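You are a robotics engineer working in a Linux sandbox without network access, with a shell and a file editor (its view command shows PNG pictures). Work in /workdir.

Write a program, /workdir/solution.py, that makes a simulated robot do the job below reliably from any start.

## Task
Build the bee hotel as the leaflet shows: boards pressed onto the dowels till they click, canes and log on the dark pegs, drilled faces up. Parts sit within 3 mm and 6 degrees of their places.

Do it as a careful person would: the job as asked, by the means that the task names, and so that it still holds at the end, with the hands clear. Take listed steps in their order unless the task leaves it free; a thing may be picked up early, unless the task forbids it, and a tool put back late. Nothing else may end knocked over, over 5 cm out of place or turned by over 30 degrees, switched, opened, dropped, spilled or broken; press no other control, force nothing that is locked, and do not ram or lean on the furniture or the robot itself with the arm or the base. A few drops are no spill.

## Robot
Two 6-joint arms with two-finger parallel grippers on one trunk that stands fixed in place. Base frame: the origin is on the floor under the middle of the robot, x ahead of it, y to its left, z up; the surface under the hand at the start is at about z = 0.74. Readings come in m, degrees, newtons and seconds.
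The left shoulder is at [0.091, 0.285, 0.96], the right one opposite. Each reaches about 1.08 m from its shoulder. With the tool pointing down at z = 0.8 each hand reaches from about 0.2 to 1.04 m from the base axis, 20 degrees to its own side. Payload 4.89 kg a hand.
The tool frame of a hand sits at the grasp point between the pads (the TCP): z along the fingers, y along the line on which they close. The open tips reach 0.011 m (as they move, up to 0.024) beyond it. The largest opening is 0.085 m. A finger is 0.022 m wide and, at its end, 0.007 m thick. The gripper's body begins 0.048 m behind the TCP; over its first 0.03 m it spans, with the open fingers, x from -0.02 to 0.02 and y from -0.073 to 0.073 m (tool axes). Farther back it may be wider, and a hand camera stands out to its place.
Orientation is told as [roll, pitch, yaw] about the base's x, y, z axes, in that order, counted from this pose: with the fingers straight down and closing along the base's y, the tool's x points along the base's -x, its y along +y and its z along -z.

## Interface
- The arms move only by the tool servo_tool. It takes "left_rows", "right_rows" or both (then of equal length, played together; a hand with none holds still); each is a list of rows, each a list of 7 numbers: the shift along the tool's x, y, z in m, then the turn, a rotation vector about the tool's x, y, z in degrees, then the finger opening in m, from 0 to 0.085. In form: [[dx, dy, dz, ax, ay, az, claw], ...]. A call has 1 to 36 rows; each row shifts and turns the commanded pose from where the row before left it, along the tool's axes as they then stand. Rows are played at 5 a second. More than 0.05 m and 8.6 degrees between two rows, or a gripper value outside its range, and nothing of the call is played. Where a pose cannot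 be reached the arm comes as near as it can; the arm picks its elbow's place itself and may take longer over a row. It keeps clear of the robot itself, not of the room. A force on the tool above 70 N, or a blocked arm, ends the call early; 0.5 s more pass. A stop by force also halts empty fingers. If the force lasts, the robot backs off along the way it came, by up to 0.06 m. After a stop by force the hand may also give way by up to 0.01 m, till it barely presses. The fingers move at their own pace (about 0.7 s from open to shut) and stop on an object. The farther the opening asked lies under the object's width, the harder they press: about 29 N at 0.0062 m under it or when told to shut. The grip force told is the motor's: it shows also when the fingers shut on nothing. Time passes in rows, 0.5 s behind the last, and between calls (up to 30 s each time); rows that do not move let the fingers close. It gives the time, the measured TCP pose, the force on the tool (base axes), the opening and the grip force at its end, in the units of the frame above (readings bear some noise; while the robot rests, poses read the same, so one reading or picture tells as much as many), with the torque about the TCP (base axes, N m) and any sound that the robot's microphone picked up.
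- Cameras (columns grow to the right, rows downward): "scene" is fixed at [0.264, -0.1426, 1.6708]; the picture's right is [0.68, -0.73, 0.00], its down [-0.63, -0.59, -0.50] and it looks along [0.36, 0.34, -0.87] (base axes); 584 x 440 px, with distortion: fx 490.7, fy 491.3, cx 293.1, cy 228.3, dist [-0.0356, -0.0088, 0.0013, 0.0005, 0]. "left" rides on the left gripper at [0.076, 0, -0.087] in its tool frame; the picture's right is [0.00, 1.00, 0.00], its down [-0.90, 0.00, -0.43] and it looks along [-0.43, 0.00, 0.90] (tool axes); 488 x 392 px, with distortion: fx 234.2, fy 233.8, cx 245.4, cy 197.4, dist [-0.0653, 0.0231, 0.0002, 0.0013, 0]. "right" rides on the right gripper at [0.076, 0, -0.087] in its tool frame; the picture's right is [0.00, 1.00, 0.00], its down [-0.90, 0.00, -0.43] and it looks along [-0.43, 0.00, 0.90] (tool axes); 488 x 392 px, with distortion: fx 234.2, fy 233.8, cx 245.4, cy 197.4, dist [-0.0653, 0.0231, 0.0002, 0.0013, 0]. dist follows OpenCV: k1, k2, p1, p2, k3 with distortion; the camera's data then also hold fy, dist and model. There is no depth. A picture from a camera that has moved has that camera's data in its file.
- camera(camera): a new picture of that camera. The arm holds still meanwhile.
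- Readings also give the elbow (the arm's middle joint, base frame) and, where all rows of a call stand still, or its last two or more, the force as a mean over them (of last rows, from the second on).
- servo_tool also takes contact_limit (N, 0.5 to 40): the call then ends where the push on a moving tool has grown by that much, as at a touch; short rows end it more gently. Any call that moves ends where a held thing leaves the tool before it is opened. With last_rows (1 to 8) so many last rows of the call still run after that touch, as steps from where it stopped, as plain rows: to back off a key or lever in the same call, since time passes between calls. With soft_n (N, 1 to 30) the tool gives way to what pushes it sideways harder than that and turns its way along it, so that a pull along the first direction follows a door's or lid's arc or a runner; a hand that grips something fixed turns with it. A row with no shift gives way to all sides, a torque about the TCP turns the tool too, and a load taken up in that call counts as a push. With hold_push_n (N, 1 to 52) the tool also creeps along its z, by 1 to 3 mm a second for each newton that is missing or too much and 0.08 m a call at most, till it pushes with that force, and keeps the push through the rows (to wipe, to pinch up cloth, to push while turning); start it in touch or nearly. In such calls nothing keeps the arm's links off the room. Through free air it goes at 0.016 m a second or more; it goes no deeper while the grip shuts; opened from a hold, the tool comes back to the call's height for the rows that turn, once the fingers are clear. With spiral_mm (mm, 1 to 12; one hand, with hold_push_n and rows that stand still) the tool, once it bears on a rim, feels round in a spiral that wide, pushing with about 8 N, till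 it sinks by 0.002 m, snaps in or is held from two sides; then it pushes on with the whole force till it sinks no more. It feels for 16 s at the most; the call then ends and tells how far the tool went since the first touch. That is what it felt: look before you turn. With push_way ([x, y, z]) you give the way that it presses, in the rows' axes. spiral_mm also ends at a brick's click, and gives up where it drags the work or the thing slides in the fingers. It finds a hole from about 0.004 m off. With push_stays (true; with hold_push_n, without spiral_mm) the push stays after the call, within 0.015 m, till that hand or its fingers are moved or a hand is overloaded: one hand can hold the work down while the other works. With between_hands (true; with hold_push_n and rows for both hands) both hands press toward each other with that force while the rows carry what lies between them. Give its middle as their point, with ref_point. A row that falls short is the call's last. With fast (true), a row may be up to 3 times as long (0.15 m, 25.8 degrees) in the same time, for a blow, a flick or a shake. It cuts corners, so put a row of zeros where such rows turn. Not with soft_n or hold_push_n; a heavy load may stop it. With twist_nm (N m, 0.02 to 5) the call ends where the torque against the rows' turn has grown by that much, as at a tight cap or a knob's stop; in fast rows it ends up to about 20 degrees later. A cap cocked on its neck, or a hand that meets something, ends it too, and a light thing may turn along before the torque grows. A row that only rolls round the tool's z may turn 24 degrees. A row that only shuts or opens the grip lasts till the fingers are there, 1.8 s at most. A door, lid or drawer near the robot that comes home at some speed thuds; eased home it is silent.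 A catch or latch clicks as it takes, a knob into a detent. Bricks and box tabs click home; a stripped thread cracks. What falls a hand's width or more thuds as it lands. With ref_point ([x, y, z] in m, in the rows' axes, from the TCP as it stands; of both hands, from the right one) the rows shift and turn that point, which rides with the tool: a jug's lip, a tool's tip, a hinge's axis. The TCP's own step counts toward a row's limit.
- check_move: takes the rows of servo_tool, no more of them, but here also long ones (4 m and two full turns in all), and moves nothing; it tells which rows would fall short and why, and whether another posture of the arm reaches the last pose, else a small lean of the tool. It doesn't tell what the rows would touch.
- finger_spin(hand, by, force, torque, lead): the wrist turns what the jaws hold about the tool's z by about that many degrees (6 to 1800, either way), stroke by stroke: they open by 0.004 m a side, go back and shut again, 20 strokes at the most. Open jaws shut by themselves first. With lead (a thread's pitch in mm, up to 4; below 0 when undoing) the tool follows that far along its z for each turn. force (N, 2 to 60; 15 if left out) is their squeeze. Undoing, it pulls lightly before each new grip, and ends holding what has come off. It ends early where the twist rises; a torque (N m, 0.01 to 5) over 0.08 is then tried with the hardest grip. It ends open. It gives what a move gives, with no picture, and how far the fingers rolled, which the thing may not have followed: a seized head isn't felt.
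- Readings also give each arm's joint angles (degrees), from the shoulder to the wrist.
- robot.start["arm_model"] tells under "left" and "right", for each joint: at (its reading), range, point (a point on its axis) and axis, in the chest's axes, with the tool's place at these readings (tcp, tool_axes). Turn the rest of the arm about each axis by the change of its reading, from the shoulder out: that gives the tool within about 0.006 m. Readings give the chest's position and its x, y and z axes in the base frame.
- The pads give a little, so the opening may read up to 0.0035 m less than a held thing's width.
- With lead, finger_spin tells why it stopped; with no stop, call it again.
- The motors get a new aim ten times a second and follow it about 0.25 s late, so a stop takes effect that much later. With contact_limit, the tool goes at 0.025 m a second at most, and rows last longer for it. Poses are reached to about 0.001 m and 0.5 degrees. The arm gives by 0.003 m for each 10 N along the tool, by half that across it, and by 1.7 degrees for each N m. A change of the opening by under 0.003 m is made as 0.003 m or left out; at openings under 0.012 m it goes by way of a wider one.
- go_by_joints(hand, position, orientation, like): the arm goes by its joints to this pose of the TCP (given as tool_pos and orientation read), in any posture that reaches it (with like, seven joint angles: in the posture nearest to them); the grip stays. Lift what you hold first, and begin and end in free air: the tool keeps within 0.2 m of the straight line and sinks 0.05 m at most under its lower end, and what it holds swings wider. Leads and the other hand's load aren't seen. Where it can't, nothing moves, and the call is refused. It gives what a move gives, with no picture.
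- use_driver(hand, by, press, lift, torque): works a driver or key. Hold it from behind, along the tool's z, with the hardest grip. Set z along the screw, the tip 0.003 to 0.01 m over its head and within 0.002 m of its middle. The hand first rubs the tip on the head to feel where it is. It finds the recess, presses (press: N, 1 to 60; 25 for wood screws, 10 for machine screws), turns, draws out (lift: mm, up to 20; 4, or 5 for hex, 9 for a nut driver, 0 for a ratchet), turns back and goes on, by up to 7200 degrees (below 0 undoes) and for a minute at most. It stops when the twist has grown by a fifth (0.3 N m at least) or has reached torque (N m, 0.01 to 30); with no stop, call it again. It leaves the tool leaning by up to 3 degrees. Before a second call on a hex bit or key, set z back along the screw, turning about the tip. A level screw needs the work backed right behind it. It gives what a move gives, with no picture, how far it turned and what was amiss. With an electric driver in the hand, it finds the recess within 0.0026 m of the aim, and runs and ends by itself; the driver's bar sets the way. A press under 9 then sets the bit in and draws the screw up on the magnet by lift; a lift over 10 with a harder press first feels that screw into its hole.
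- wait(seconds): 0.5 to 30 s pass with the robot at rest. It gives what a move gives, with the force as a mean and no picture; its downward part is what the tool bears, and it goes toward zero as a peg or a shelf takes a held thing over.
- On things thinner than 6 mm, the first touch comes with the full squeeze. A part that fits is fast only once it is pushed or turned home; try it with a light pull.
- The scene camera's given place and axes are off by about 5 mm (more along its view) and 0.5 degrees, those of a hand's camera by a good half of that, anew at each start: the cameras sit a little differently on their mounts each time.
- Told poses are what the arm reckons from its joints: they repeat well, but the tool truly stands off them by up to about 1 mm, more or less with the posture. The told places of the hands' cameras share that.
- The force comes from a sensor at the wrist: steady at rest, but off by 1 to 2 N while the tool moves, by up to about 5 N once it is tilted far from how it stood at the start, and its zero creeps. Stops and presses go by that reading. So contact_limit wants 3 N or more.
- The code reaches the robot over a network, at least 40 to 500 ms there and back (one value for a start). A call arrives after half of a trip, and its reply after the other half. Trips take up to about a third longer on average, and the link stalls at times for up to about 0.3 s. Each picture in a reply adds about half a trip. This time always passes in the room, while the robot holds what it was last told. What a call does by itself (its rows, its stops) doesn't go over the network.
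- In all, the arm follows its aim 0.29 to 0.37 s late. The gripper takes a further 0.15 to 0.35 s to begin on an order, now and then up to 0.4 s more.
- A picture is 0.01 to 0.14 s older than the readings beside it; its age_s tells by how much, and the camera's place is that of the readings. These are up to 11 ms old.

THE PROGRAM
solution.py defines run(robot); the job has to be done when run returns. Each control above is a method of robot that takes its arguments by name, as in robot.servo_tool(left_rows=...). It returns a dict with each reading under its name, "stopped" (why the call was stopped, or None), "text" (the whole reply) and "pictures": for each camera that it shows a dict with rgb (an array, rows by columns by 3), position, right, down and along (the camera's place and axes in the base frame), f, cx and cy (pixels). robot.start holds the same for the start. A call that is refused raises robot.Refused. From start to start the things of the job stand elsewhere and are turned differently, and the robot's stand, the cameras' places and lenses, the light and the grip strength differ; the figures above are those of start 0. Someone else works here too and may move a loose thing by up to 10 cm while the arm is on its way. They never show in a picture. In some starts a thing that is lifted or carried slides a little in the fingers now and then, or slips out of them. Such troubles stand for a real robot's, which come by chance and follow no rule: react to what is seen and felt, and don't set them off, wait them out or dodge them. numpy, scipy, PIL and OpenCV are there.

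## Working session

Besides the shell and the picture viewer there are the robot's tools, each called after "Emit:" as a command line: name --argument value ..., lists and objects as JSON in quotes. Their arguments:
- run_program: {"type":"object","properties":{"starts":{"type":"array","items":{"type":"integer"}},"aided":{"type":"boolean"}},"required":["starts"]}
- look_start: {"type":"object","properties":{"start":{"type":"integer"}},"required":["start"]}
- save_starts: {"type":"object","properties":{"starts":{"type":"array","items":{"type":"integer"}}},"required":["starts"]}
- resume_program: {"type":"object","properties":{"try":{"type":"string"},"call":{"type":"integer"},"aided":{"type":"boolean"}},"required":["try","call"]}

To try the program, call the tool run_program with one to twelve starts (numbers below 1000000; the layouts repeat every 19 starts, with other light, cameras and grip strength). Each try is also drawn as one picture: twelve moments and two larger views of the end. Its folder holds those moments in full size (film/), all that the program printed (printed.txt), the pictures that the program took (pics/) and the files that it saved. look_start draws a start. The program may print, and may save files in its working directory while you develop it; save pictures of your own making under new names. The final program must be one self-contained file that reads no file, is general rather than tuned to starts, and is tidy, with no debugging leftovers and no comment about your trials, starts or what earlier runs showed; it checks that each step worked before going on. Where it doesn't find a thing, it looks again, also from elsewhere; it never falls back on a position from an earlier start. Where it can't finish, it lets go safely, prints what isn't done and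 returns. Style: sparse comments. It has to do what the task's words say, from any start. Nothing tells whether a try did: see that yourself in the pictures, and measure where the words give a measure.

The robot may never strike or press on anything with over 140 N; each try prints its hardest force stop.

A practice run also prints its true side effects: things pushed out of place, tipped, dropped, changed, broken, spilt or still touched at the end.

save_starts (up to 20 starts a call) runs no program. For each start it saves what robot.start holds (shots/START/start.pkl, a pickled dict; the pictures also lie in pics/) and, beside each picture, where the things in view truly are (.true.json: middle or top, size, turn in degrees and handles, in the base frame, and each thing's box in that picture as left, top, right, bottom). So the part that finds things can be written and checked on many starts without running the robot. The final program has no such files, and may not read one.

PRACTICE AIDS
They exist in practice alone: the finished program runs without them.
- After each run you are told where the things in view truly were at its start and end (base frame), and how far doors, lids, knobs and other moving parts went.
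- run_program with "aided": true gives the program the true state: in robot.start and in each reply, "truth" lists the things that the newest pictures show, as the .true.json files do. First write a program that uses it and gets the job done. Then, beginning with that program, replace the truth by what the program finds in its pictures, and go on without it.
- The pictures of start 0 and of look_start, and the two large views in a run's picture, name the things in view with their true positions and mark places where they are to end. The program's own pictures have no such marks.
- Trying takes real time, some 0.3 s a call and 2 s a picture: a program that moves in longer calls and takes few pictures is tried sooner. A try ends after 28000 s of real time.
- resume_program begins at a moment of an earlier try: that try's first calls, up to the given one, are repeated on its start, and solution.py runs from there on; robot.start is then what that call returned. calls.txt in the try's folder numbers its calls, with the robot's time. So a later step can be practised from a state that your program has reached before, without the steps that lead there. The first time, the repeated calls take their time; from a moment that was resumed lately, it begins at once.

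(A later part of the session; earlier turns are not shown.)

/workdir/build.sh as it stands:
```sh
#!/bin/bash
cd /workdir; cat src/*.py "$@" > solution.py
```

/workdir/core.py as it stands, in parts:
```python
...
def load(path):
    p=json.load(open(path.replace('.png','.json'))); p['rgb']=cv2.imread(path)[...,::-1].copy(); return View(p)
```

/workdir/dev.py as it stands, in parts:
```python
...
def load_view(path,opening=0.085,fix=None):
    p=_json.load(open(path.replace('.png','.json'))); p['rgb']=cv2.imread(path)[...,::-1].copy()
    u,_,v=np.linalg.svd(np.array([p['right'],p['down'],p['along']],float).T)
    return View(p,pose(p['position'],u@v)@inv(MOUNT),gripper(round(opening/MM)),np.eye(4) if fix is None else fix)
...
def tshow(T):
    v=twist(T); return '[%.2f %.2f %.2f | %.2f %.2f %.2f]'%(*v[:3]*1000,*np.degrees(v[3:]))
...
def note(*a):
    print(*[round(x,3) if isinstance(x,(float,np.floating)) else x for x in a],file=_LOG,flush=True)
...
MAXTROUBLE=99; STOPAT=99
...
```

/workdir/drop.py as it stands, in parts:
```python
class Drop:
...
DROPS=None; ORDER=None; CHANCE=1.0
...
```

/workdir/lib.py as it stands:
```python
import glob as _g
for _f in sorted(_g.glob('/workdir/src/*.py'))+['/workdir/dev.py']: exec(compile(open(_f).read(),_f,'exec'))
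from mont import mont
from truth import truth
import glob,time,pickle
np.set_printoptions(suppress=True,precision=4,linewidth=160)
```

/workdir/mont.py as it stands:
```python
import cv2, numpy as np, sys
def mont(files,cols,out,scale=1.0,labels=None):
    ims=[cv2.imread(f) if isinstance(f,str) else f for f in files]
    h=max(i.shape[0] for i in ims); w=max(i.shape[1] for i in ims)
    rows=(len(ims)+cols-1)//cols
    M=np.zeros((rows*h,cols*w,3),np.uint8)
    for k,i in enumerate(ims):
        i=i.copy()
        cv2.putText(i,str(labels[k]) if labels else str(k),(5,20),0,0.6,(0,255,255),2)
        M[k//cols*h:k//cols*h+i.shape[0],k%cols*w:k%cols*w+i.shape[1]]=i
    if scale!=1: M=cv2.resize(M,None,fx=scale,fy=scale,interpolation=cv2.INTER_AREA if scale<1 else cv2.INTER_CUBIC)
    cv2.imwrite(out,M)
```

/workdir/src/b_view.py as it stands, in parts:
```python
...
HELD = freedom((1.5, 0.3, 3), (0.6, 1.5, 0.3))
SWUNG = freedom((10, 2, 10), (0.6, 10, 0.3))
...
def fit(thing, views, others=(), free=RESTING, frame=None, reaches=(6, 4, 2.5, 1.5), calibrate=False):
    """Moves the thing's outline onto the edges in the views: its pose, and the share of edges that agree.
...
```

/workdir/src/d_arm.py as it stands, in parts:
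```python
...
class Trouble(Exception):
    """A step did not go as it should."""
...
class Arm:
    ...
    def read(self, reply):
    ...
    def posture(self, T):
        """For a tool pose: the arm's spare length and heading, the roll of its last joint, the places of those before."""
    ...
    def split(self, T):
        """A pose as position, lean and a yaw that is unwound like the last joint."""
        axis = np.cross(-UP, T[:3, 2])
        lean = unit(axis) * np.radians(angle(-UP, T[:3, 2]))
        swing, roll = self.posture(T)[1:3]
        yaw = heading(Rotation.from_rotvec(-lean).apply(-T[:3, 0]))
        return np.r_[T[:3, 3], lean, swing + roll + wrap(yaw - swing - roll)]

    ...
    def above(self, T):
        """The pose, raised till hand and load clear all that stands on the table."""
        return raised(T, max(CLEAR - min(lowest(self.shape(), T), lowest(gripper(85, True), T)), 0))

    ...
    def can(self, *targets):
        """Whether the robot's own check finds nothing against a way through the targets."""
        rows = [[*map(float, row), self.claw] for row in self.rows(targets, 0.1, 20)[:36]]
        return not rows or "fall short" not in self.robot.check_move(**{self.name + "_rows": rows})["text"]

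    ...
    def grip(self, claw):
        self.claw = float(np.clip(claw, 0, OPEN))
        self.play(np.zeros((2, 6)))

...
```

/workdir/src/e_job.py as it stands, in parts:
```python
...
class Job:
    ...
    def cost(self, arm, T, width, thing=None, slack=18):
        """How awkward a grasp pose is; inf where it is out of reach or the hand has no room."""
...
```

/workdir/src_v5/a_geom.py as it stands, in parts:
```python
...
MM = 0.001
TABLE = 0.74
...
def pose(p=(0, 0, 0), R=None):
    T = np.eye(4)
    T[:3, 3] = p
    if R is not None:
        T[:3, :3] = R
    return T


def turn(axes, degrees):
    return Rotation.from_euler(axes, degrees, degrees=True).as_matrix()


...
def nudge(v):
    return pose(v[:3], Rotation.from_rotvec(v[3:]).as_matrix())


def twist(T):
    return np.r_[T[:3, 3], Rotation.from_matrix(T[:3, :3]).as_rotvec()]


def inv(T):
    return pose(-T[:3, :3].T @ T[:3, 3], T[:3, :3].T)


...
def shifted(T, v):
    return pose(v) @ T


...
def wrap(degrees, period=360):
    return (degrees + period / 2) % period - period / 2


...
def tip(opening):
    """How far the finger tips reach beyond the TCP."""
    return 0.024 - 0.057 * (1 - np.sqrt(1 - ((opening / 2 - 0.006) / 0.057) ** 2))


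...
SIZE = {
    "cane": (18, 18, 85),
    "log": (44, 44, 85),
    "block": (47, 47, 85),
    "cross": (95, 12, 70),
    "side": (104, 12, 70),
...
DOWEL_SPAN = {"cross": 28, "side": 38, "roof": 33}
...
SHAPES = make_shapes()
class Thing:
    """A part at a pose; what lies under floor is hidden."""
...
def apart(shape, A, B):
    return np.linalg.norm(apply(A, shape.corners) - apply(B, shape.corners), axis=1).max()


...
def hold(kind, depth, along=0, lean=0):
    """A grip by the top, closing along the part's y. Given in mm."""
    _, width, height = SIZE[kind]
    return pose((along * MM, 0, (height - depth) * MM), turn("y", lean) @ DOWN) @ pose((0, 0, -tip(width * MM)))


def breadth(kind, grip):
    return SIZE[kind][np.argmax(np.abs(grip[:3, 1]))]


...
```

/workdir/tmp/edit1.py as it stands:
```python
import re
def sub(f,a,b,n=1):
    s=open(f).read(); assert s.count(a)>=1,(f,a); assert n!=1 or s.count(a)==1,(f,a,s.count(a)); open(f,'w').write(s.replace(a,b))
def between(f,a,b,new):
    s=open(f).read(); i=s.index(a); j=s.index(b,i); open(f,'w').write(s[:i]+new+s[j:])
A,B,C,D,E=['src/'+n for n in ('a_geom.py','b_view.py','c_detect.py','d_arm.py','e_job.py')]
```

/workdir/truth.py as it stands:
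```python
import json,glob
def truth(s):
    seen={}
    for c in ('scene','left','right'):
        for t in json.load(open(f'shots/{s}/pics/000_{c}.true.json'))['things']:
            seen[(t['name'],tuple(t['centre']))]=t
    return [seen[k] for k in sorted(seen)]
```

```bash
cd /workdir; export OMP_NUM_THREADS=1 OPENBLAS_NUM_THREADS=1; cat > tmp/e2.py <<'EOF'
exec(open('tmp/edit1.py').read())
between(E,'''        ways = [(arm, slant * arm.side)''','''        note("ledges"''','''        for y, slant, arm in itertools.product(np.arange(-0.3, self.bench.end - 0.1, 0.024), (60, 45, 30), (self.left, self.right)):
            R = turn("zyz", [-90 * arm.side, 90, -slant * arm.side])
            T = pose((self.bench.front - 0.012, y + 0.016 * arm.side, TABLE + 0.006), R) @ pose((0, 0, -tip(0.012)))
            before = shifted(T, (-0.065, 0.02 * arm.side, 0))
            outer, inner = arm.posture(before), arm.posture(T)
            roomy = inner.wrist[:, 0].max() < self.bench.front - 0.08 and max(*outer.wrist[:, 1], outer.elbow[1]) < self.bench.end - 0.06
            bent = all(abs(wrap(p.swing + slant * arm.side, 180)) < 75 for p in (outer, inner))
            if y not in found and roomy and bent and arm.can(arm.above(before), before, T, arm.above(T), arm.rest):
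                found[y] = arm, before, T
''')
EOF
python3 tmp/e2.py; cat > tmp/x.py <<'EOF'

ORDER=[8,15,0,12]; STOPAT=4; MAXTROUBLE=16; DROPS=[]
_pick,_set=Job.pick,Job.set_down
class X: done=set(); fail=False
def _pk(self,grasp):
    n=len(self.built)
    if n in X.done or grasp.arm is not self.left: return _pick(self,grasp)
    X.done.add(n); rng=np.random.default_rng([Drop.seed,n]); k=grasp.thing.kind
    for _ in range(20):
        odd=hold(k,rng.uniform(8,16),rng.uniform(-35,35)*(k in DOWEL_SPAN),rng.choice([-1,1])*rng.uniform(15,40))
        if np.isfinite(self.cost(grasp.arm,grasp.thing.T@grasp.spin@odd,breadth(k,odd),grasp.thing)): break
    else: return _pick(self,grasp)
    _pick(self,grasp._replace(grip=odd))
    note('ODD',k,tshow(grasp.grip@grasp.arm.load.H))
    grasp.arm.load=grasp.arm.load._replace(H=inv(grasp.grip),grip=grasp.grip); X.fail=rng.random()<0.5
def _sd(self,arm):
    if X.fail: X.fail=False; raise Trouble('set_down fails on purpose')
    return _set(self,arm)
Job.pick,Job.set_down=_pk,_sd
EOF
./build.sh dev.py drop.py tmp/x.py; cat lg.sh
```

```text
#!/bin/bash
# lg.sh run [from-step] [width]
awk -v s="${2:-0}" '/^checkpoint/{on=($2>=s)} on' /workdir/runs/$1/log.txt | grep -vE '^(candidate|calibrate|stock|hotel|gripped|aligned|felt|load  |pick|press|seated .* 0.[789])|> .*(touch|force on the tool changed|heard: snap|\[.hardest)' | awk '/^stray/{if(k++>0)next} !/^stray/{k=0} 1' | cut -c1-${3:-170}
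```

Emit:
run_program --starts '[71,72,73,74,75,76]' --aided true

```text
start 71: the program ran to its end; ended at 1006 s after 490 calls; force stops 0; side effects: none; picture: runs/041_start71/film.png
truly, at the start (base frame, m): back board middle [0.802, 0.191, 0.796], turned -101.0 degrees; cross board middle [0.601, 0.382, 0.783], turned -98.0 degrees; cross board middle [0.66, 0.373, 0.783], turned -98.0 degrees; cross board middle [0.719, 0.364, 0.783], turned -98.0 degrees; side board middle [0.798, 0.054, 0.783], turned -90.0 degrees; roof board middle [0.803, 0.566, 0.798], turned -118.0 degrees; side board middle [0.798, -0.006, 0.783], turned -90.0 degrees; roof board middle [0.861, 0.535, 0.798], turned -118.0 degrees; drilled block middle [0.628, 0.116, 0.782], turned -29.0 degrees; drilled block middle [0.637, 0.216, 0.782], turned 85.0 degrees; drilled log middle [0.592, -0.099, 0.782], turned 99.0 degrees; bamboo cane middle [0.744, -0.13, 0.794], turned -72.0 degrees; bamboo cane middle [0.759, -0.175, 0.794], turned -72.0 degrees; bamboo cane middle [0.774, -0.221, 0.794], turned -72.0 degrees; bamboo cane middle [0.79, -0.115, 0.794], turned -72.0 degrees; bamboo cane middle [0.805, -0.16, 0.794], turned -72.0 degrees
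truly, at the end (base frame, m): back board middle [0.802, 0.19, 0.796], turned -101.0 degrees; cross board middle [0.601, 0.382, 0.783], turned -98.0 degrees; cross board middle [0.66, 0.373, 0.783], turned -98.0 degrees; cross board middle [0.719, 0.364, 0.783], turned -98.0 degrees; side board middle [0.775, 0.25, 0.787], turned -101.0 degrees; roof board middle [0.851, 0.221, 0.802], turned 124.0 degrees; side board middle [0.798, -0.006, 0.783], turned -90.0 degrees; roof board middle [0.861, 0.535, 0.798], turned -118.0 degrees; drilled block middle [0.628, 0.116, 0.782], turned -29.0 degrees; drilled block middle [0.637, 0.216, 0.782], turned 85.0 degrees; drilled log middle [0.885, 0.264, 0.782], turned 32.0 degrees; bamboo cane middle [0.744, -0.13, 0.794], turned -72.0 degrees; bamboo cane middle [0.759, -0.175, 0.794], turned -72.0 degrees; bamboo cane middle [0.774, -0.221, 0.794], turned -72.0 degrees; bamboo cane middle [0.79, -0.115, 0.794], turned -72.0 degrees; bamboo cane middle [0.805, -0.16, 0.794], turned -72.0 degrees
part 1: the side has swung round in the fingers
part 1: set_down fails on purpose
part 2: the roof has swung round in the fingers
part 2: the left hand met something on its way down
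part 3: the cane has swung round in the fingers
part 3: set_down fails on purpose
part 4: the log has swung round in the fingers
part 4: the log does not stay where it was put
part 4: no log is to be seen
Traceback (most recent call last):
  File "solution.py", line 1739, in run
    job.build()
    ~~~~~~~~~^^
  File "solution.py", line 1722, in build
    self.carry_out(step)
    ~~~~~~~~~~~~~~^^^^^^
  File "solution.py", line 1697, in carry_out
    if trouble and self.recover(step, trouble):
                   ~~~~~~~~~~~~^^^^^^^^^^^^^^^
  File "solution.py", line 1685, in recover
    self.search(near)
    ~~~~~~~~~~~^^^^^^
  File "solution.py", line 1248, in search
    self.survey()
    ~~~~~~~~~~~^^
  File "solution.py", line 1158, in survey
    self.take_stock(left + right, BENCH)
    ~~~~~~~~~~~~~~~^^^^^^^^^^^^^^^^^^^^^
  File "solution.py", line 1219, in take_stock
    self.examine(thing)
    ~~~~~~~~~~~~^^^^^^^
  File "solution.py", line 1229, in examine
    fits = [(t.T, s) for t, s in strays(kind, views, self.things, near[:2] + [[-0.08], [0.08]])]
                                 ~~~~~~^^^^^^^^^^^^^^^^^^^^^^^^^^^^^^^^^^^^^^^^^^^^^^^^^^^^^^^^
  File "solution.py", line 778, in strays
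    poses = tumbled(kind, views, known, area, 3)
  File "solution.py", line 725, in tumbled
    image, mask = tones(view)
                  ~~~~~^^^^^^
  File "solution.py", line 622, in tones
    seen = sample(cv2.blur(image, (3, 3)), view.project(P[view.sees(P)])[None])[0]
           ~~~~~~^^^^^^^^^^^^^^^^^^^^^^^^^^^^^^^^^^^^^^^^^^^^^^^^^^^^^^^^^^^^^^
  File "solution.py", line 501, in sample
    return cv2.remap(image, uv[..., 0], uv[..., 1], mode, borderMode=cv2.BORDER_REPLICATE)
           ~~~~~~~~~^^^^^^^^^^^^^^^^^^^^^^^^^^^^^^^^^^^^^^^^^^^^^^^^^^^^^^^^^^^^^^^^^^^^^^
cv2.error: OpenCV(4.12.0) /io/opencv/modules/imgproc/src/imgwarp.cpp:1703: error: (-215:Assertion failed) !_map1.empty() in function 'remap'

Stopped: OpenCV(4.12.0) /io/opencv/modules/imgproc/src/imgwarp.cpp:1703: error: (-215:Assertion failed) !_map1.empty() in function 'remap'
. Not built in: log, cane, cane, cane, cane, cross, cross, cross, side, block, block, cane, cane, roof

start 72: the program crashed; ended at 1059 s after 441 calls; force stops 0; side effects: none; picture: runs/041_start72/film.png
truly, at the start (base frame, m): back board middle [0.825, 0.219, 0.796], turned -172.0 degrees; cross board middle [0.626, 0.409, 0.783], turned -96.0 degrees; cross board middle [0.686, 0.403, 0.783], turned -96.0 degrees; cross board middle [0.745, 0.397, 0.783], turned -96.0 degrees; side board middle [0.877, 0.073, 0.783], turned -82.0 degrees; roof board middle [0.823, 0.57, 0.798], turned -125.0 degrees; side board middle [0.886, 0.013, 0.783], turned -82.0 degrees; roof board middle [0.877, 0.532, 0.798], turned -125.0 degrees; drilled block middle [0.653, 0.08, 0.782], turned -95.0 degrees; drilled block middle [0.653, 0.255, 0.782], turned -176.0 degrees; drilled log middle [0.642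, -0.146, 0.782], turned 102.0 degrees; bamboo cane middle [0.758, -0.099, 0.794], turned -99.0 degrees; bamboo cane middle [0.751, -0.146, 0.794], turned -99.0 degrees; bamboo cane middle [0.743, -0.193, 0.794], turned -99.0 degrees; bamboo cane middle [0.806, -0.106, 0.794], turned -99.0 degrees; bamboo cane middle [0.798, -0.154, 0.794], turned -99.0 degrees
truly, at the end (base frame, m): back board middle [0.825, 0.219, 0.796], turned -172.0 degrees; cross board middle [0.626, 0.409, 0.783], turned -96.0 degrees; cross board middle [0.686, 0.403, 0.783], turned -96.0 degrees; cross board middle [0.745, 0.397, 0.783], turned -96.0 degrees; side board middle [0.873, 0.264, 0.787], turned 8.0 degrees; roof board middle [0.87, 0.182, 0.802], turned 53.0 degrees; side board middle [0.886, 0.013, 0.783], turned -82.0 degrees; drilled block middle [0.653, 0.08, 0.782], turned -95.0 degrees; drilled block middle [0.653, 0.255, 0.782], turned -176.0 degrees; drilled log middle [0.83, 0.181, 0.795], turned -15.0 degrees; bamboo cane middle [0.861, 0.233, 0.795], turned -58.0 degrees; bamboo cane middle [0.751, -0.146, 0.794], turned -99.0 degrees; bamboo cane middle [0.743, -0.193, 0.794], turned -99.0 degrees; bamboo cane middle [0.806, -0.106, 0.794], turned -99.0 degrees; bamboo cane middle [0.798, -0.154, 0.794], turned -99.0 degrees; bamboo cane middle [0.79, -0.201, 0.794], turned -99.0 degrees
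part 1: the side has swung round in the fingers
part 1: the table is not felt under the side
part 1: the side left the left hand
part 2: the roof has swung round in the fingers
part 3: the cane has swung round in the fingers
part 4: the log has swung round in the fingers
part 4: set_down fails on purpose
stop

start 73: the program crashed; ended at 741 s after 372 calls; force stops 0; side effects: none; picture: runs/041_start73/film.png
truly, at the start (base frame, m): back board middle [0.816, 0.233, 0.796], turned 84.0 degrees; cross board middle [0.714, 0.421, 0.783], turned -89.0 degrees; cross board middle [0.774, 0.422, 0.783], turned -89.0 degrees; cross board middle [0.834, 0.422, 0.783], turned -89.0 degrees; side board middle [0.855, 0.074, 0.783], turned -87.0 degrees; roof board middle [0.739, 0.571, 0.798], turned -109.0 degrees; side board middle [0.858, 0.014, 0.783], turned -87.0 degrees; roof board middle [0.802, 0.55, 0.798], turned -109.0 degrees; drilled block middle [0.641, 0.208, 0.782], turned 82.0 degrees; drilled block middle [0.64, -0.037, 0.782], turned -111.0 degrees; drilled log middle [0.68, 0.067, 0.782], turned 54.0 degrees; bamboo cane middle [0.769, -0.077, 0.794], turned -116.0 degrees; bamboo cane middle [0.747, -0.12, 0.794], turned -116.0 degrees; bamboo cane middle [0.726, -0.163, 0.794], turned -116.0 degrees; bamboo cane middle [0.812, -0.099, 0.794], turned -116.0 degrees; bamboo cane middle [0.79, -0.142, 0.794], turned -116.0 degrees
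truly, at the end (base frame, m): back board middle [0.815, 0.233, 0.796], turned 84.0 degrees; cross board middle [0.714, 0.421, 0.783], turned -89.0 degrees; cross board middle [0.774, 0.422, 0.783], turned -89.0 degrees; cross board middle [0.834, 0.422, 0.783], turned -89.0 degrees; side board middle [0.848, 0.175, 0.787], turned -96.0 degrees; roof board middle [0.769, 0.198, 0.802], turned 129.0 degrees; side board middle [0.858, 0.014, 0.783], turned -87.0 degrees; roof board middle [0.802, 0.55, 0.798], turned -109.0 degrees; drilled block middle [0.641, 0.208, 0.782], turned 82.0 degrees; drilled block middle [0.64, -0.037, 0.782], turned -111.0 degrees; drilled log middle [0.778, 0.237, 0.795], turned 77.0 degrees; bamboo cane middle [0.82, 0.194, 0.795], turned 143.0 degrees; bamboo cane middle [0.747, -0.12, 0.794], turned -116.0 degrees; bamboo cane middle [0.726, -0.163, 0.794], turned -116.0 degrees; bamboo cane middle [0.812, -0.099, 0.794], turned -116.0 degrees; bamboo cane middle [0.79, -0.142, 0.794], turned -116.0 degrees
part 1: the side has swung round in the fingers
part 1: set_down fails on purpose
part 2: the roof has swung round in the fingers
part 3: the cane has swung round in the fingers
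part 4: the left hand did not get hold of the log
stop

start 74: the program crashed; ended at 674 s after 333 calls; force stops 0; side effects: none; picture: runs/041_start74/film.png
truly, at the start (base frame, m): back board middle [0.714, 0.306, 0.796], turned 103.0 degrees; cross board middle [0.704, 0.502, 0.783], turned -98.0 degrees; cross board middle [0.764, 0.494, 0.783], turned -98.0 degrees; cross board middle [0.823, 0.486, 0.783], turned -98.0 degrees; side board middle [0.89, 0.129, 0.783], turned -100.0 degrees; roof board middle [0.701, 0.631, 0.798], turned -91.0 degrees; side board middle [0.879, 0.07, 0.783], turned -100.0 degrees; roof board middle [0.767, 0.629, 0.798], turned -91.0 degrees; drilled block middle [0.729, -0.005, 0.782], turned 75.0 degrees; drilled block middle [0.767, 0.096, 0.782], turned -165.0 degrees; drilled log middle [0.626, -0.117, 0.782], turned -68.0 degrees; bamboo cane middle [0.859, -0.024, 0.794], turned -106.0 degrees; bamboo cane middle [0.846, -0.07, 0.794], turned -106.0 degrees; bamboo cane middle [0.832, -0.116, 0.794], turned -106.0 degrees; bamboo cane middle [0.906, -0.037, 0.794], turned -106.0 degrees; bamboo cane middle [0.892, -0.083, 0.794], turned -106.0 degrees
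truly, at the end (base frame, m): back board middle [0.714, 0.306, 0.796], turned 103.0 degrees; cross board middle [0.704, 0.502, 0.783], turned -98.0 degrees; cross board middle [0.764, 0.494, 0.783], turned -98.0 degrees; cross board middle [0.823, 0.486, 0.783], turned -98.0 degrees; side board middle [0.764, 0.262, 0.787], turned -77.0 degrees; roof board middle [0.682, 0.258, 0.802], turned 148.0 degrees; side board middle [0.879, 0.07, 0.783], turned -100.0 degrees; roof board middle [0.767, 0.629, 0.798], turned -91.0 degrees; drilled block middle [0.729, -0.005, 0.782], turned 75.0 degrees; drilled block middle [0.806, 0.014, 0.782], turned -162.0 degrees; drilled log middle [0.678, 0.298, 0.795], turned -8.0 degrees; bamboo cane middle [0.859, -0.024, 0.794], turned -106.0 degrees; bamboo cane middle [0.732, 0.272, 0.795], turned 107.0 degrees; board rack middle [0.764, 0.494, 0.753], turned -98.0 degrees; board rack middle [0.884, 0.099, 0.753], turned -10.0 degrees; blue herb label middle [0.643, -0.392, 0.786], turned -90.0 degrees
part 1: the side has swung round in the fingers
part 2: the roof has swung round in the fingers
part 3: the cane has swung round in the fingers
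part 4: the log has swung round in the fingers
stop

start 75: the program crashed; ended at 776 s after 410 calls; force stops 0; side effects: none; picture: runs/041_start75/film.png
truly, at the start (base frame, m): back board middle [0.646, 0.117, 0.796], turned 103.0 degrees; cross board middle [0.801, 0.32, 0.783], turned -75.0 degrees; cross board middle [0.859, 0.335, 0.783], turned -75.0 degrees; cross board middle [0.917, 0.351, 0.783], turned -75.0 degrees; side board middle [0.89, 0.011, 0.783], turned -118.0 degrees; roof board middle [0.64, 0.413, 0.798], turned -123.0 degrees; side board middle [0.862, -0.042, 0.783], turned -118.0 degrees; roof board middle [0.695, 0.377, 0.798], turned -123.0 degrees; drilled block middle [0.81, 0.207, 0.782], turned 157.0 degrees; drilled block middle [0.973, -0.312, 0.782], turned -130.0 degrees; drilled log middle [0.658, -0.146, 0.782], turned 116.0 degrees; bamboo cane middle [0.755, -0.122, 0.794], turned -92.0 degrees; bamboo cane middle [0.753, -0.17, 0.794], turned -92.0 degrees; bamboo cane middle [0.752, -0.218, 0.794], turned -92.0 degrees; bamboo cane middle [0.803, -0.124, 0.794], turned -92.0 degrees; bamboo cane middle [0.801, -0.172, 0.794], turned -92.0 degrees
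truly, at the end (base frame, m): back board middle [0.645, 0.117, 0.796], turned 102.0 degrees; cross board middle [0.801, 0.32, 0.783], turned -75.0 degrees; cross board middle [0.859, 0.335, 0.783], turned -75.0 degrees; cross board middle [0.917, 0.351, 0.783], turned -75.0 degrees; side board middle [0.89, 0.011, 0.783], turned -118.0 degrees; roof board middle [0.612, 0.069, 0.802], turned 148.0 degrees; side board middle [0.694, 0.072, 0.787], turned -78.0 degrees; roof board middle [0.695, 0.377, 0.798], turned -123.0 degrees; drilled block middle [0.81, 0.207, 0.782], turned 157.0 degrees; drilled block middle [0.973, -0.312, 0.782], turned -130.0 degrees; drilled log middle [0.608, 0.109, 0.795], turned 170.0 degrees; bamboo cane middle [0.755, -0.122, 0.794], turned -92.0 degrees; bamboo cane middle [0.753, -0.17, 0.794], turned -92.0 degrees; bamboo cane middle [0.752, -0.218, 0.794], turned -92.0 degrees; bamboo cane middle [0.803, -0.124, 0.794], turned -92.0 degrees; bamboo cane middle [0.801, -0.172, 0.794], turned -92.0 degrees
part 1: the side has swung round in the fingers
part 2: the roof has swung round in the fingers
part 2: set_down fails on purpose
part 3: the cane has swung round in the fingers
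part 3: set_down fails on purpose
part 4: the log has swung round in the fingers
stop

start 76: the program ran to its end; ended at 1342 s after 566 calls; force stops 0; side effects: none; picture: runs/041_start76/film.png
truly, at the start (base frame, m): back board middle [0.677, 0.28, 0.796], turned -78.0 degrees; cross board middle [0.701, 0.496, 0.783], turned -108.0 degrees; cross board middle [0.758, 0.478, 0.783], turned -108.0 degrees; cross board middle [0.815, 0.459, 0.783], turned -108.0 degrees; side board middle [0.723, 0.13, 0.783], turned -85.0 degrees; roof board middle [0.576, 0.649, 0.798], turned -108.0 degrees; side board middle [0.728, 0.07, 0.783], turned -85.0 degrees; roof board middle [0.639, 0.629, 0.798], turned -108.0 degrees; drilled block middle [0.831, 0.256, 0.782], turned -16.0 degrees; drilled block middle [0.516, 0.133, 0.782], turned -164.0 degrees; drilled log middle [0.592, 0.094, 0.782], turned -152.0 degrees; bamboo cane middle [0.617, -0.03, 0.794], turned -99.0 degrees; bamboo cane middle [0.61, -0.078, 0.794], turned -99.0 degrees; bamboo cane middle [0.603, -0.125, 0.794], turned -99.0 degrees; bamboo cane middle [0.665, -0.037, 0.794], turned -99.0 degrees; bamboo cane middle [0.658, -0.085, 0.794], turned -99.0 degrees
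truly, at the end (base frame, m): back board middle [0.678, 0.253, 0.796], turned -79.0 degrees; cross board middle [0.701, 0.496, 0.783], turned -108.0 degrees; cross board middle [0.758, 0.478, 0.783], turned -108.0 degrees; cross board middle [0.815, 0.459, 0.783], turned -108.0 degrees; side board middle [0.629, 0.298, 0.787], turned -79.0 degrees; roof board middle [0.749, 0.376, 0.79], turned 30.0 degrees; side board middle [0.728, 0.07, 0.783], turned -85.0 degrees; roof board middle [0.639, 0.629, 0.798], turned -108.0 degrees; drilled block middle [0.831, 0.256, 0.782], turned -16.0 degrees; drilled block middle [0.516, 0.133, 0.782], turned -164.0 degrees; drilled log middle [0.592, 0.094, 0.782], turned -152.0 degrees; bamboo cane middle [0.617, -0.03, 0.794], turned -99.0 degrees; bamboo cane middle [0.61, -0.078, 0.794], turned -99.0 degrees; bamboo cane middle [0.603, -0.125, 0.794], turned -99.0 degrees; bamboo cane middle [0.665, -0.037, 0.794], turned -99.0 degrees; bamboo cane middle [0.658, -0.085, 0.794], turned -99.0 degrees
part 1: the side has swung round in the fingers
part 1: set_down fails on purpose
part 2: the roof has swung round in the fingers
part 2: the left hand met something on its way down
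part 2: the roof does not go in
part 2: the roof does not go in
part 2: the roof does not go in
part 2: the roof does not go in
part 2: the roof does not go in
part 2: the roof does not go in
part 2: the roof does not go in
part 2: the roof does not go in
Traceback (most recent call last):
  File "solution.py", line 1739, in run
    job.build()
    ~~~~~~~~~^^
  File "solution.py", line 1722, in build
    self.carry_out(step)
    ~~~~~~~~~~~~~~^^^^^^
  File "solution.py", line 1715, in carry_out
    raise trouble
  File "solution.py", line 1703, in carry_out
    if not self.insert(step) or step.kind in DOWEL_SPAN:
           ~~~~~~~~~~~^^^^^^
  File "solution.py", line 1593, in insert
    raise Trouble(f"the {step.kind} does not go in")
<run_path>.Trouble: the roof does not go in
Stopped: the roof does not go in. Not built in: roof, cane, log, cane, cane, cane, cane, cross, cross, cross, side, block, block, cane, cane, roof
```

```bash
cd /workdir; for s in 71 72 73 74 75 76; do echo == $s; grep "^ODD\|^wide\|^TROUBLE\|^checkpoint\|^ledge \|leant\|thud" runs/041_start$s/log.txt | cut -c1-130; done
```

```text
== 71
checkpoint 0 call 44 side cpu 50
ODD side [-32.70 0.00 -13.96 | 0.00 34.60 0.00]
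wide [-32.99 -0.35 -14.48 | -0.38 34.81 -0.19] 0.868 true [-0.2  0.2 -0.4] tilt 35
TROUBLE the side has swung round in the fingers
TROUBLE set_down fails on purpose
checkpoint 1 call 121 roof cpu 64
ODD roof [51.33 0.00 12.37 | 0.00 -22.30 0.00]
wide [80.10 0.10 102.07 | -0.34 -91.78 0.37] 0.651 
TROUBLE the roof has swung round in the fingers
TROUBLE the left hand met something on its way down
checkpoint 2 call 203 cane cpu 82
ODD cane [31.84 0.00 -10.95 | 0.00 -24.50 0.00]
wide [31.39 0.85 -10.72 | 0.50 -24.24 -0.07] 0.835 
TROUBLE the cane has swung round in the fingers
TROUBLE set_down fails on purpose
checkpoint 3 call 334 log cpu 103
ODD log [-38.75 0.00 -6.13 | 0.00 31.81 0.00]
wide [-36.71 0.76 -7.32 | 0.47 31.14 0.04] 0.59 true [ 0.5  0.3 -0.7] tilt 32
wide [-38.33 0.23 2.72 | -0.08 34.58 -0.01] 0.629 true [ 5.5  0.3 -7.6] tilt 32
TROUBLE the log has swung round in the fingers
TROUBLE the log does not stay where it was put
TROUBLE no log is to be seen
== 72
checkpoint 0 call 44 side cpu 45
ODD side [-45.85 0.00 -5.12 | 0.00 17.29 0.00]
wide [-35.45 -1.36 -0.66 | -0.81 8.64 -0.09] 0.42 true [-4.8  1.7 -6.1] tilt 17
wide [-35.28 -2.01 -1.11 | -1.14 10.17 -0.42] 0.522 true [-5.7  1.8 -6.5] tilt 18
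wide [-59.26 -0.30 19.04 | -0.10 75.23 -0.00] 0.593 true [ -2.9   0.1 -10.3] tilt 17
TROUBLE the side has swung round in the fingers
wide [9.12 -0.11 -6.46 | -0.11 4.21 -0.04] 0.59 true [-12.6   0.3  -3.6] tilt 30
TROUBLE the table is not felt under the side
TROUBLE the side left the left hand
checkpoint 1 call 233 roof cpu 85
ODD roof [30.01 0.00 2.69 | 0.00 -19.10 0.00]
wide [34.09 -0.34 0.14 | -0.06 -21.28 0.08] 0.913 true [-1.4  0.2  3. ] tilt 19
TROUBLE the roof has swung round in the fingers
checkpoint 2 call 302 cane cpu 94
ODD cane [-23.80 0.00 -13.96 | 0.00 18.80 0.00]
wide [-23.85 1.48 -12.39 | 1.23 18.53 0.22] 0.806 true [ 1.4  0.4 -1.2] tilt 19
TROUBLE the cane has swung round in the fingers
checkpoint 3 call 367 log cpu 100
ODD log [-30.25 0.00 -12.28 | 0.00 23.19 0.00]
wide [-29.94 -0.39 -10.88 | 0.01 23.01 0.00] 0.716 true [ 0.3  0.2 -0.9] tilt 23
TROUBLE the log has swung round in the fingers
TROUBLE set_down fails on purpose
checkpoint 4 call 441 cane cpu 119
== 73
checkpoint 0 call 44 side cpu 47
ODD side [-32.39 0.00 5.27 | 0.00 34.81 0.00]
wide [-32.36 0.41 4.61 | 0.72 34.75 0.04] 0.864 true [ 0.2  0.3 -0.3] tilt 35
TROUBLE the side has swung round in the fingers
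TROUBLE set_down fails on purpose
checkpoint 1 call 120 roof cpu 61
ODD roof [-21.45 0.00 -3.52 | 0.00 16.39 0.00]
wide [-22.11 0.60 -3.43 | 0.54 17.13 -0.16] 0.809 true [-0.4  0.3  0.5] tilt 16
TROUBLE the roof has swung round in the fingers
checkpoint 2 call 187 cane cpu 69
ODD cane [-23.40 0.00 -13.53 | 0.00 18.30 0.00]
wide [-15.79 -0.15 -19.25 | -0.03 15.52 -0.00] 0.797 true [-5.7 -0.3  2.8] tilt 18
TROUBLE the cane has swung round in the fingers
checkpoint 3 call 253 log cpu 76
TROUBLE the left hand did not get hold of the log
checkpoint 4 call 372 cane cpu 193
== 74
checkpoint 0 call 44 side cpu 46
ODD side [-37.64 0.00 -0.49 | 0.00 33.60 0.00]
wide [-37.41 -0.24 -0.33 | -0.40 33.59 -0.14] 0.841 true [0.1 0.9 0.1] tilt 34
TROUBLE the side has swung round in the fingers
checkpoint 1 call 113 roof cpu 53
ODD roof [5.21 0.00 -7.80 | 0.00 -20.51 0.00]
wide [-83.70 -1.45 47.06 | -0.49 80.57 0.24] 0.639 true [20.4  1.  18.9] tilt 21
TROUBLE the roof has swung round in the fingers
checkpoint 2 call 177 cane cpu 73
ODD cane [22.42 0.00 -15.94 | 0.00 -16.90 0.00]
wide [28.01 -0.38 -13.78 | -0.40 -21.07 0.07] 0.695 true [-3.9  0.1  0.6] tilt 17
TROUBLE the cane has swung round in the fingers
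checkpoint 3 call 263 log cpu 84
ODD log [18.42 0.00 -13.91 | 0.00 -15.02 0.00]
wide [17.23 -0.15 -13.36 | -0.30 -14.58 0.05] 0.762 true [ 0.7  0.9 -0.9] tilt 15
TROUBLE the log has swung round in the fingers
checkpoint 4 call 333 cane cpu 92
== 75
checkpoint 0 call 44 side cpu 48
ODD side [-35.31 0.00 -3.80 | 0.00 20.20 0.00]
wide [-35.28 -0.18 -3.22 | 0.07 20.38 -0.06] 0.861 true [ 0.7  0.2 -0.2] tilt 20
TROUBLE the side has swung round in the fingers
checkpoint 1 call 110 roof cpu 56
ODD roof [-71.05 0.00 25.06 | 0.00 39.31 0.00]
wide [-72.16 0.04 24.69 | 0.08 39.93 -0.09] 0.758 true [-0.6  0.1  1.3] tilt 39
TROUBLE the roof has swung round in the fingers
TROUBLE set_down fails on purpose
checkpoint 2 call 186 cane cpu 72
ODD cane [-20.39 0.00 -13.18 | 0.00 16.60 0.00]
wide [-20.24 0.19 -12.67 | 0.27 16.87 0.02] 0.819 
TROUBLE the cane has swung round in the fingers
TROUBLE set_down fails on purpose
checkpoint 3 call 346 log cpu 103
ODD log [-26.04 0.00 -10.65 | 0.00 21.16 0.00]
wide [-25.42 0.78 -9.76 | 0.49 20.62 0.04] 0.715 true [ 0.5  0.2 -1. ] tilt 21
TROUBLE the log has swung round in the fingers
checkpoint 4 call 410 cane cpu 112
== 76
checkpoint 0 call 44 side cpu 46
ODD side [-3.98 0.00 -14.20 | 0.00 -16.80 0.00]
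wide [-52.31 0.45 -9.91 | 0.41 65.11 0.00] 0.696 true [-10.    0.8  11.1] tilt 17
TROUBLE the side has swung round in the fingers
TROUBLE set_down fails on purpose
checkpoint 1 call 121 roof cpu 58
ODD roof [-6.38 0.00 -13.35 | 0.00 -16.60 0.00]
wide [-56.02 0.40 31.29 | -0.12 58.47 -0.03] 0.549 true [ 16.9  -0.7 -18.9] tilt 17
wide [-42.68 0.28 12.01 | 0.60 32.06 0.11] 0.596 true [  6.9  -0.2 -21. ] tilt 17
TROUBLE the roof has swung round in the fingers
TROUBLE the left hand met something on its way down
TROUBLE the roof does not go in
TROUBLE the roof does not go in
TROUBLE the roof does not go in
TROUBLE the roof does not go in
TROUBLE the roof does not go in
TROUBLE the roof does not go in
TROUBLE the roof does not go in
TROUBLE the roof does not go in
```

```bash
cd /workdir; ./lg.sh 041_start76 1 175 | head -48; echo ======; ./lg.sh 041_start71 3 175 | head -30
```

```text
checkpoint 1 call 121 roof cpu 58
grasp left roof [588.2 688.2 862.3 | -0.03 16.70 72.32] 12 0.291
ODD roof [-6.38 0.00 -13.35 | 0.00 -16.60 0.00]
load anew [0.61 -0.38 -6.25 | -0.16 -0.80 -0.11] 0.387 0.236 [-0.26 -0.01 -0.42 | 0.06 0.08 0.03] true [-20.7  -0.3 -16.8] tilt 17
wide [-56.02 0.40 31.29 | -0.12 58.47 -0.03] 0.549 true [ 16.9  -0.7 -18.9] tilt 17
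wide [-42.68 0.28 12.01 | 0.60 32.06 0.11] 0.596 true [  6.9  -0.2 -21. ] tilt 17
TROUBLE the roof has swung round in the fingers
set_down [720.0 390.0 740.0 | 0.00 0.00 -20.00] [706.9 395.6 843.2 | -0.64 -32.06 -19.93]
load anew [-0.07 1.41 0.10 | 0.85 -0.03 0.50] 0.631 0.532 [-0.06 0.34 -0.00 | 0.21 0.01 0.06] true [  6.1  -0.7 -20.2] tilt 48
TROUBLE the left hand met something on its way down
stray roof [619.9 398.7 791.0 | 112.55 -89.92 -133.36] 0.876 true [-1.  -0.5  0. ] tilt 90
examine roof [573.3 416.5 740.0 | -0.00 0.00 159.31] 0.846 [-0.22  0.01 -0.   -1.88] tilt 0.0 tint 0.773 True true [ 0.1  0.6 -0. ] tilt 90
stray roof [573.2 416.5 741.1 | -0.07 0.03 159.21] 0.874 true [ 0.   0.5 -1.1] tilt 90
grasp left roof [573.4 416.0 847.0 | 0.00 -0.00 -20.69] 12 0.295
load anew [0.39 -0.10 -2.85 | -0.27 0.04 -0.13] 0.819 0.78 [0.09 0.00 -0.20 | -0.10 -0.07 -0.06] true [-0.3 -0.2 -0.2] tilt 90
spiral 12.998 [ 1.1 -3.5  7.6]
TROUBLE the roof does not go in
set_down [720.0 390.0 740.0 | 0.00 0.00 -20.00] [720.1 389.8 846.5 | 0.10 0.27 -19.94]
load anew [-0.76 -1.44 -0.66 | -1.00 0.72 -0.10] 0.932 0.865 [-0.46 -0.48 -0.09 | -0.42 0.50 -0.03] true [-1.  -0.6  1.4] tilt 89
examine roof [719.7 391.1 740.0 | -0.00 -0.00 -19.91] 0.852 [-0.    0.01 -0.24 -1.79] tilt 0.0 tint 0.711 True true [-0.6 -0.4 -0. ] tilt 90
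grasp left roof [720.1 391.1 847.0 | -0.00 -0.00 -19.82] 12 0.243
load anew [-0.33 0.25 -3.24 | -0.05 0.25 -0.11] 0.782 0.749 [-0.53 0.21 -0.34 | 0.01 0.38 -0.05] true [-0.9 -0.1  0.3] tilt 90
spiral 12.288 [3.1 0.4 5.8]
TROUBLE the roof does not go in
set_down [720.0 390.0 740.0 | 0.00 0.00 -20.00] [719.1 390.1 847.6 | -0.01 -0.18 -19.95]
load anew [-0.93 -0.04 -0.34 | -0.07 0.63 -0.10] 0.899 0.881 [-0.86 -0.01 -0.06 | -0.04 0.56 -0.06] true [-0.8  0.2  1.9] tilt 89
examine roof [720.3 391.4 740.0 | 0.00 -0.00 -20.15] 0.851 [ 0.01 -0.24 -1.8  -0.  ] tilt 0.0 tint 0.716 True true [-0.1 -0.5 -0. ] tilt 90
grasp left roof [720.4 391.2 847.0 | 0.00 -0.00 -20.18] 12 0.245
load anew [0.28 -0.32 -3.06 | -0.40 0.27 -0.19] 0.753 0.772 [0.03 -0.04 0.10 | -0.13 0.03 -0.05] true [-0.   0.2 -0.3] tilt 91
spiral 12.901 [2.4 0.5 6. ]
TROUBLE the roof does not go in
set_down [750.0 375.0 740.0 | 0.00 0.00 -20.00] [749.6 374.9 846.9 | 0.13 -0.13 -19.95]
load anew [0.38 0.40 -1.20 | 0.15 0.19 -0.12] 0.885 0.861 [0.26 0.26 -0.18 | 0.10 0.10 -0.08] true [-0.7 -0.3  1. ] tilt 90
examine roof [750.6 375.2 740.0 | -0.00 0.00 160.13] 0.851 [ 0.01 -0.   -1.91 -0.25] tilt 0.0 tint 0.709 True true [ 0.5  0.4 -0. ] tilt 90
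grasp left roof [750.9 374.7 847.0 | 0.00 -0.00 -19.93] 12 0.228
load anew [0.31 0.51 -2.60 | 0.12 -0.05 -0.21] 0.774 0.779 [-0.08 0.28 0.13 | 0.10 -0.12 -0.10] true [-0.8  0.6 -0.5] tilt 90
spiral 13.231 [ 0.8 -2.5  7.6]
TROUBLE the roof does not go in
set_down [750.0 375.0 740.0 | 0.00 0.00 -20.00] [751.0 374.5 846.8 | -0.10 0.02 -19.90]
load anew [-0.39 -1.03 -1.36 | -0.79 0.76 -0.14] 0.851 0.86 [-0.49 -0.41 0.11 | -0.37 0.54 -0.05] true [-0.3 -0.8  1.4] tilt 89
examine roof [749.4 375.9 740.0 | -0.00 0.00 160.15] 0.855 [ 0.01 -0.   -2.04 -0.26] tilt 0.0 tint 0.694 True true [ 0.4  0.1 -0. ] tilt 90
grasp left roof [749.9 375.4 847.0 | 0.00 -0.00 -19.83] 12 0.228
load anew [-0.18 0.29 -2.57 | -0.01 0.18 -0.17] 0.767 0.73 [-0.49 0.23 0.26 | 0.06 0.29 -0.09] true [-1.1  0.1  0.4] tilt 90
spiral 13.46 [ 2.7 -2.   8.1]
TROUBLE the roof does not go in
set_down [750.0 375.0 740.0 | 0.00 0.00 -20.00] [750.1 374.8 846.8 | -0.06 -0.09 -19.91]
load anew [-0.79 -0.29 -1.05 | -0.30 0.63 -0.06] 0.818 0.767 [-0.61 -0.16 -0.35 | -0.19 0.43 -0.04] true [-0.9 -0.   1. ] tilt 89
examine roof [749.5 375.0 740.0 | 0.00 -0.00 -19.88] 0.845 [ 0.01 -0.25 -1.7  -0.  ] tilt 0.0 tint 0.702 True true [-0.5 -0.1 -0. ] tilt 90
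======
checkpoint 3 call 334 log cpu 103
grasp left log [579.6 -91.8 832.0 | 0.00 -31.87 -33.00] 44 0.008
ODD log [-38.75 0.00 -6.13 | 0.00 31.81 0.00]
load anew [-1.28 -0.41 -21.15 | -0.32 0.48 0.00] 0.445 0.383 [-0.30 0.06 0.12 | 0.05 0.29 0.00] true [-14.7   0.7 -14.3] tilt 32
wide [-36.71 0.76 -7.32 | 0.47 31.14 0.04] 0.59 true [ 0.5  0.3 -0.7] tilt 32
wide [-38.33 0.23 2.72 | -0.08 34.58 -0.01] 0.629 true [ 5.5  0.3 -7.6] tilt 32
TROUBLE the log has swung round in the fingers
set_down [885.0 270.0 740.0 | 0.00 0.00 -100.00] [886.7 281.4 824.3 | 0.08 -34.58 -100.01]
load anew [0.38 0.04 -0.41 | 0.03 0.09 0.01] 0.74 0.709 [0.14 0.00 -0.08 | 0.01 -0.00 0.01] true [ 4.7  0.  -8.1] tilt 3
examine log [884.6 263.9 740.0 | -0.00 -0.00 1.19] 0.853 [ 3.85 -0.01] tilt 0.0 tint 0.332 True true [ 0.4  0.1 -0.5] tilt 0
TROUBLE the log does not stay where it was put
stray log [714.9 98.2 807.1 | 89.25 -0.03 0.30] 0.389 
find_hotel [0.81, 0.4, 0.34, 0.36, 0.24, 0.81]
stray log [980.2 504.7 755.5 | 75.06 -1.43 107.39] 0.476 
examine log [984.9 507.5 758.5 | 0.00 -59.98 -175.56] 0.534 [ 0.01 -0.01] tilt 59.984 tint 0.52 True 
stray log [962.8 489.1 785.6 | 86.76 1.30 110.22] 0.429 
TROUBLE no log is to be seen
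stray log [1035.4 477.1 859.6 | -135.09 58.54 -71.38] 0.39 
find_hotel [0.79, 0.35, 0.39, 0.28, 0.29, 0.79]
stray log [543.1 438.2 789.6 | 89.19 -2.45 -0.05] 0.549 
examine log [552.9 367.6 776.1 | 0.00 -83.47 90.33] 0.369 [-0.23 -0.29] tilt 83.467 tint 0.49 True 
stray log [679.6 -508.7 751.2 | 85.91 -38.17 -177.65] 0.464 
Traceback (most recent call last):
  File "solution.py", line 1739, in run
    job.build()
    ~~~~~~~~~^^
  File "solution.py", line 1722, in build
    self.carry_out(step)
    ~~~~~~~~~~~~~~^^^^^^
  File "solution.py", line 1697, in carry_out
```

```bash
cd /workdir; export OMP_NUM_THREADS=1 OPENBLAS_NUM_THREADS=1; cat > t64.py <<'EOF'
from lib import *
import lib,re,sys; lib.note=lambda *a:None
cases=[]
for s in range(71,77):
    d=f'runs/041_start{s}/'; call=None
    pics=sorted((int(f.split('/')[-1].split('_')[0]),f) for f in glob.glob(d+'pics/*_left.png'))
    for l in open(d+'log.txt'):
        if l.startswith('checkpoint'): call=int(l.split()[3])
        if l.startswith('ODD'):
            kind=l.split()[1]; v=np.array([float(x) for x in re.findall(r'-?[\d.]+',l)]); odd=nudge(np.r_[v[:3]*MM,np.radians(v[3:])])
            best=(0,)
            for n,f in [p for p in pics if p[0]>call][:12]:
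                view=load_view(f,SIZE[kind][1]*MM)
                for al in ((14,-14) if kind=='side' else (0,)):
                    H=inv(hold(kind,17 if kind=='roof' else 28,al)); pads=view.tool@pose((0,0,0.02))
                    T,sh=fit(Thing(kind,view.tool@H@odd),[view],(),HELD,pads)
                    if sh>0.6 and best[0]==0: best=(sh,f,H,inv(view.tool)@T)
            if best[0]: cases.append((s,kind,*best))
pickle.dump(cases,open('tmp/swung.pkl','wb'))
for c in cases: print(c[0],c[1],round(c[2],2),c[3][-12:],tshow(inv(pose((0,0,.02)))@c[5]@inv(c[4])@pose((0,0,.02))))
EOF
python3 t64.py; cat > t65.py <<'EOF'
from lib import *
import lib,sys; lib.note=lambda *a:None
for s,kind,sh,f,H,Ht in pickle.load(open('tmp/swung.pkl','rb'))[int(sys.argv[1])::2]:
    view=load_view(f,SIZE[kind][1]*MM); pads=view.tool@pose((0,0,0.02)); fits=[]; t0=time.time()
    for x,down,pitch in itertools.product((0,-20,20),(0,10,20),range(-60,61,10)):
        start=pads@pose((x*MM,0,down*MM),turn('y',pitch))@inv(pads)@view.tool@H
        T,share=fit(Thing(kind,start),[view],(),SWUNG,pads,(14,10,7,4,2.5,1.5))
        fits.append((share,x,down,pitch,apart(SHAPES[kind],inv(view.tool)@T,Ht)*1000,twist(inv(view.tool)@T@inv(H))[4]*57.3))
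    good=max([f for f in fits if f[4]<10],default=(0,)*6); bad=max([f for f in fits if f[4]>=10],default=(0,)*6)
    print(s,kind,'true %.2f'%sh,'good %.2f x%d d%d p%d e%.0f %.0f'%good,'| bad %.2f x%d d%d p%d e%.0f %.0f'%bad,'%.0fs'%(time.time()-t0))
EOF
(python3 t65.py 0 > tmp/o0.txt & python3 t65.py 1 > tmp/o1.txt; wait); cat tmp/o0.txt tmp/o1.txt
```

```text
71 side 0.91 069_left.png [3.38 0.91 18.15 | 0.38 34.67 0.41]
71 roof 0.95 159_left.png [-18.13 0.96 -4.08 | 0.44 -22.25 0.11]
71 cane 0.75 270_left.png [-6.22 1.15 19.39 | -0.93 -23.83 0.20]
71 log 0.77 388_left.png [5.45 0.83 20.54 | -0.46 31.89 -0.16]
72 side 0.85 071_left.png [32.39 0.45 -3.45 | -0.04 17.58 0.22]
72 roof 0.61 244_left.png [-3.55 -0.72 3.85 | -0.28 -19.03 -0.08]
72 cane 0.68 358_left.png [4.27 0.51 14.35 | -1.17 18.69 -0.19]
73 side 0.99 070_left.png [9.96 0.05 9.47 | -0.64 34.89 0.01]
73 roof 0.9 159_left.png [-1.37 -0.20 5.36 | -0.42 16.39 0.25]
73 cane 0.84 232_left.png [4.75 -0.32 15.61 | 0.60 18.66 0.10]
74 roof 0.77 151_left.png [26.37 -1.13 11.58 | 0.02 -19.32 -0.56]
74 cane 0.72 248_left.png [-5.29 -0.98 16.18 | 0.89 -16.80 -0.13]
74 log 0.9 314_left.png [-1.48 -1.42 10.40 | 0.50 -14.71 -0.07]
75 roof 0.64 145_left.png [17.86 -0.59 -4.67 | -0.45 40.30 -0.48]
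75 cane 0.87 250_left.png [4.03 -1.10 18.17 | 0.13 17.89 0.02]
75 log 0.84 400_left.png [7.47 -0.78 14.42 | -0.27 20.93 -0.05]
76 roof 0.68 161_left.png [31.92 0.10 19.38 | 0.20 -16.25 -0.16]
71 side true 0.91 good 0.98 x0 d20 p40 e3 35 | bad 0.97 x20 d10 p-20 e111 -57 6s
71 cane true 0.75 good 0.92 x0 d10 p-20 e2 -24 | bad 0.93 x-20 d20 p-40 e24 -40 7s
72 side true 0.85 good 0.86 x20 d0 p20 e0 18 | bad 0.59 x20 d0 p30 e15 26 6s
72 cane true 0.68 good 0.92 x0 d20 p20 e5 19 | bad 0.74 x0 d0 p20 e18 22 5s
73 roof true 0.90 good 0.87 x0 d10 p20 e0 17 | bad 0.72 x-20 d0 p40 e45 41 5s
74 roof true 0.77 good 0.94 x20 d20 p-20 e5 -20 | bad 0.90 x-20 d10 p50 e100 66 5s
74 log true 0.90 good 0.93 x0 d0 p-30 e1 -15 | bad 0.85 x-20 d20 p-40 e13 -22 5s
75 cane true 0.87 good 0.95 x20 d0 p10 e3 17 | bad 0.80 x0 d10 p-10 e11 12 5s
76 roof true 0.68 good 0.00 x0 d0 p0 e0 0 | bad 0.68 x20 d0 p-20 e27 -20 5s
71 roof true 0.95 good 0.94 x-20 d0 p-20 e2 -22 | bad 0.85 x-20 d10 p-50 e23 -34 6s
71 log true 0.77 good 0.79 x20 d0 p30 e7 33 | bad 0.69 x0 d10 p30 e12 34 7s
72 roof true 0.61 good 0.00 x0 d0 p0 e0 0 | bad 1.00 x0 d20 p10 e74 -2 5s
73 side true 0.99 good 0.99 x20 d0 p40 e0 35 | bad 0.68 x0 d10 p-40 e73 -30 5s
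73 cane true 0.84 good 0.88 x0 d20 p20 e2 19 | bad 0.68 x0 d10 p-10 e14 10 5s
74 cane true 0.72 good 0.86 x0 d10 p-20 e5 -17 | bad 0.85 x-20 d20 p-40 e37 -41 5s
75 roof true 0.64 good 0.90 x20 d0 p40 e6 42 | bad 0.72 x20 d10 p30 e13 36 6s
75 log true 0.84 good 0.84 x0 d20 p20 e0 21 | bad 0.65 x0 d20 p30 e12 29 5s
```

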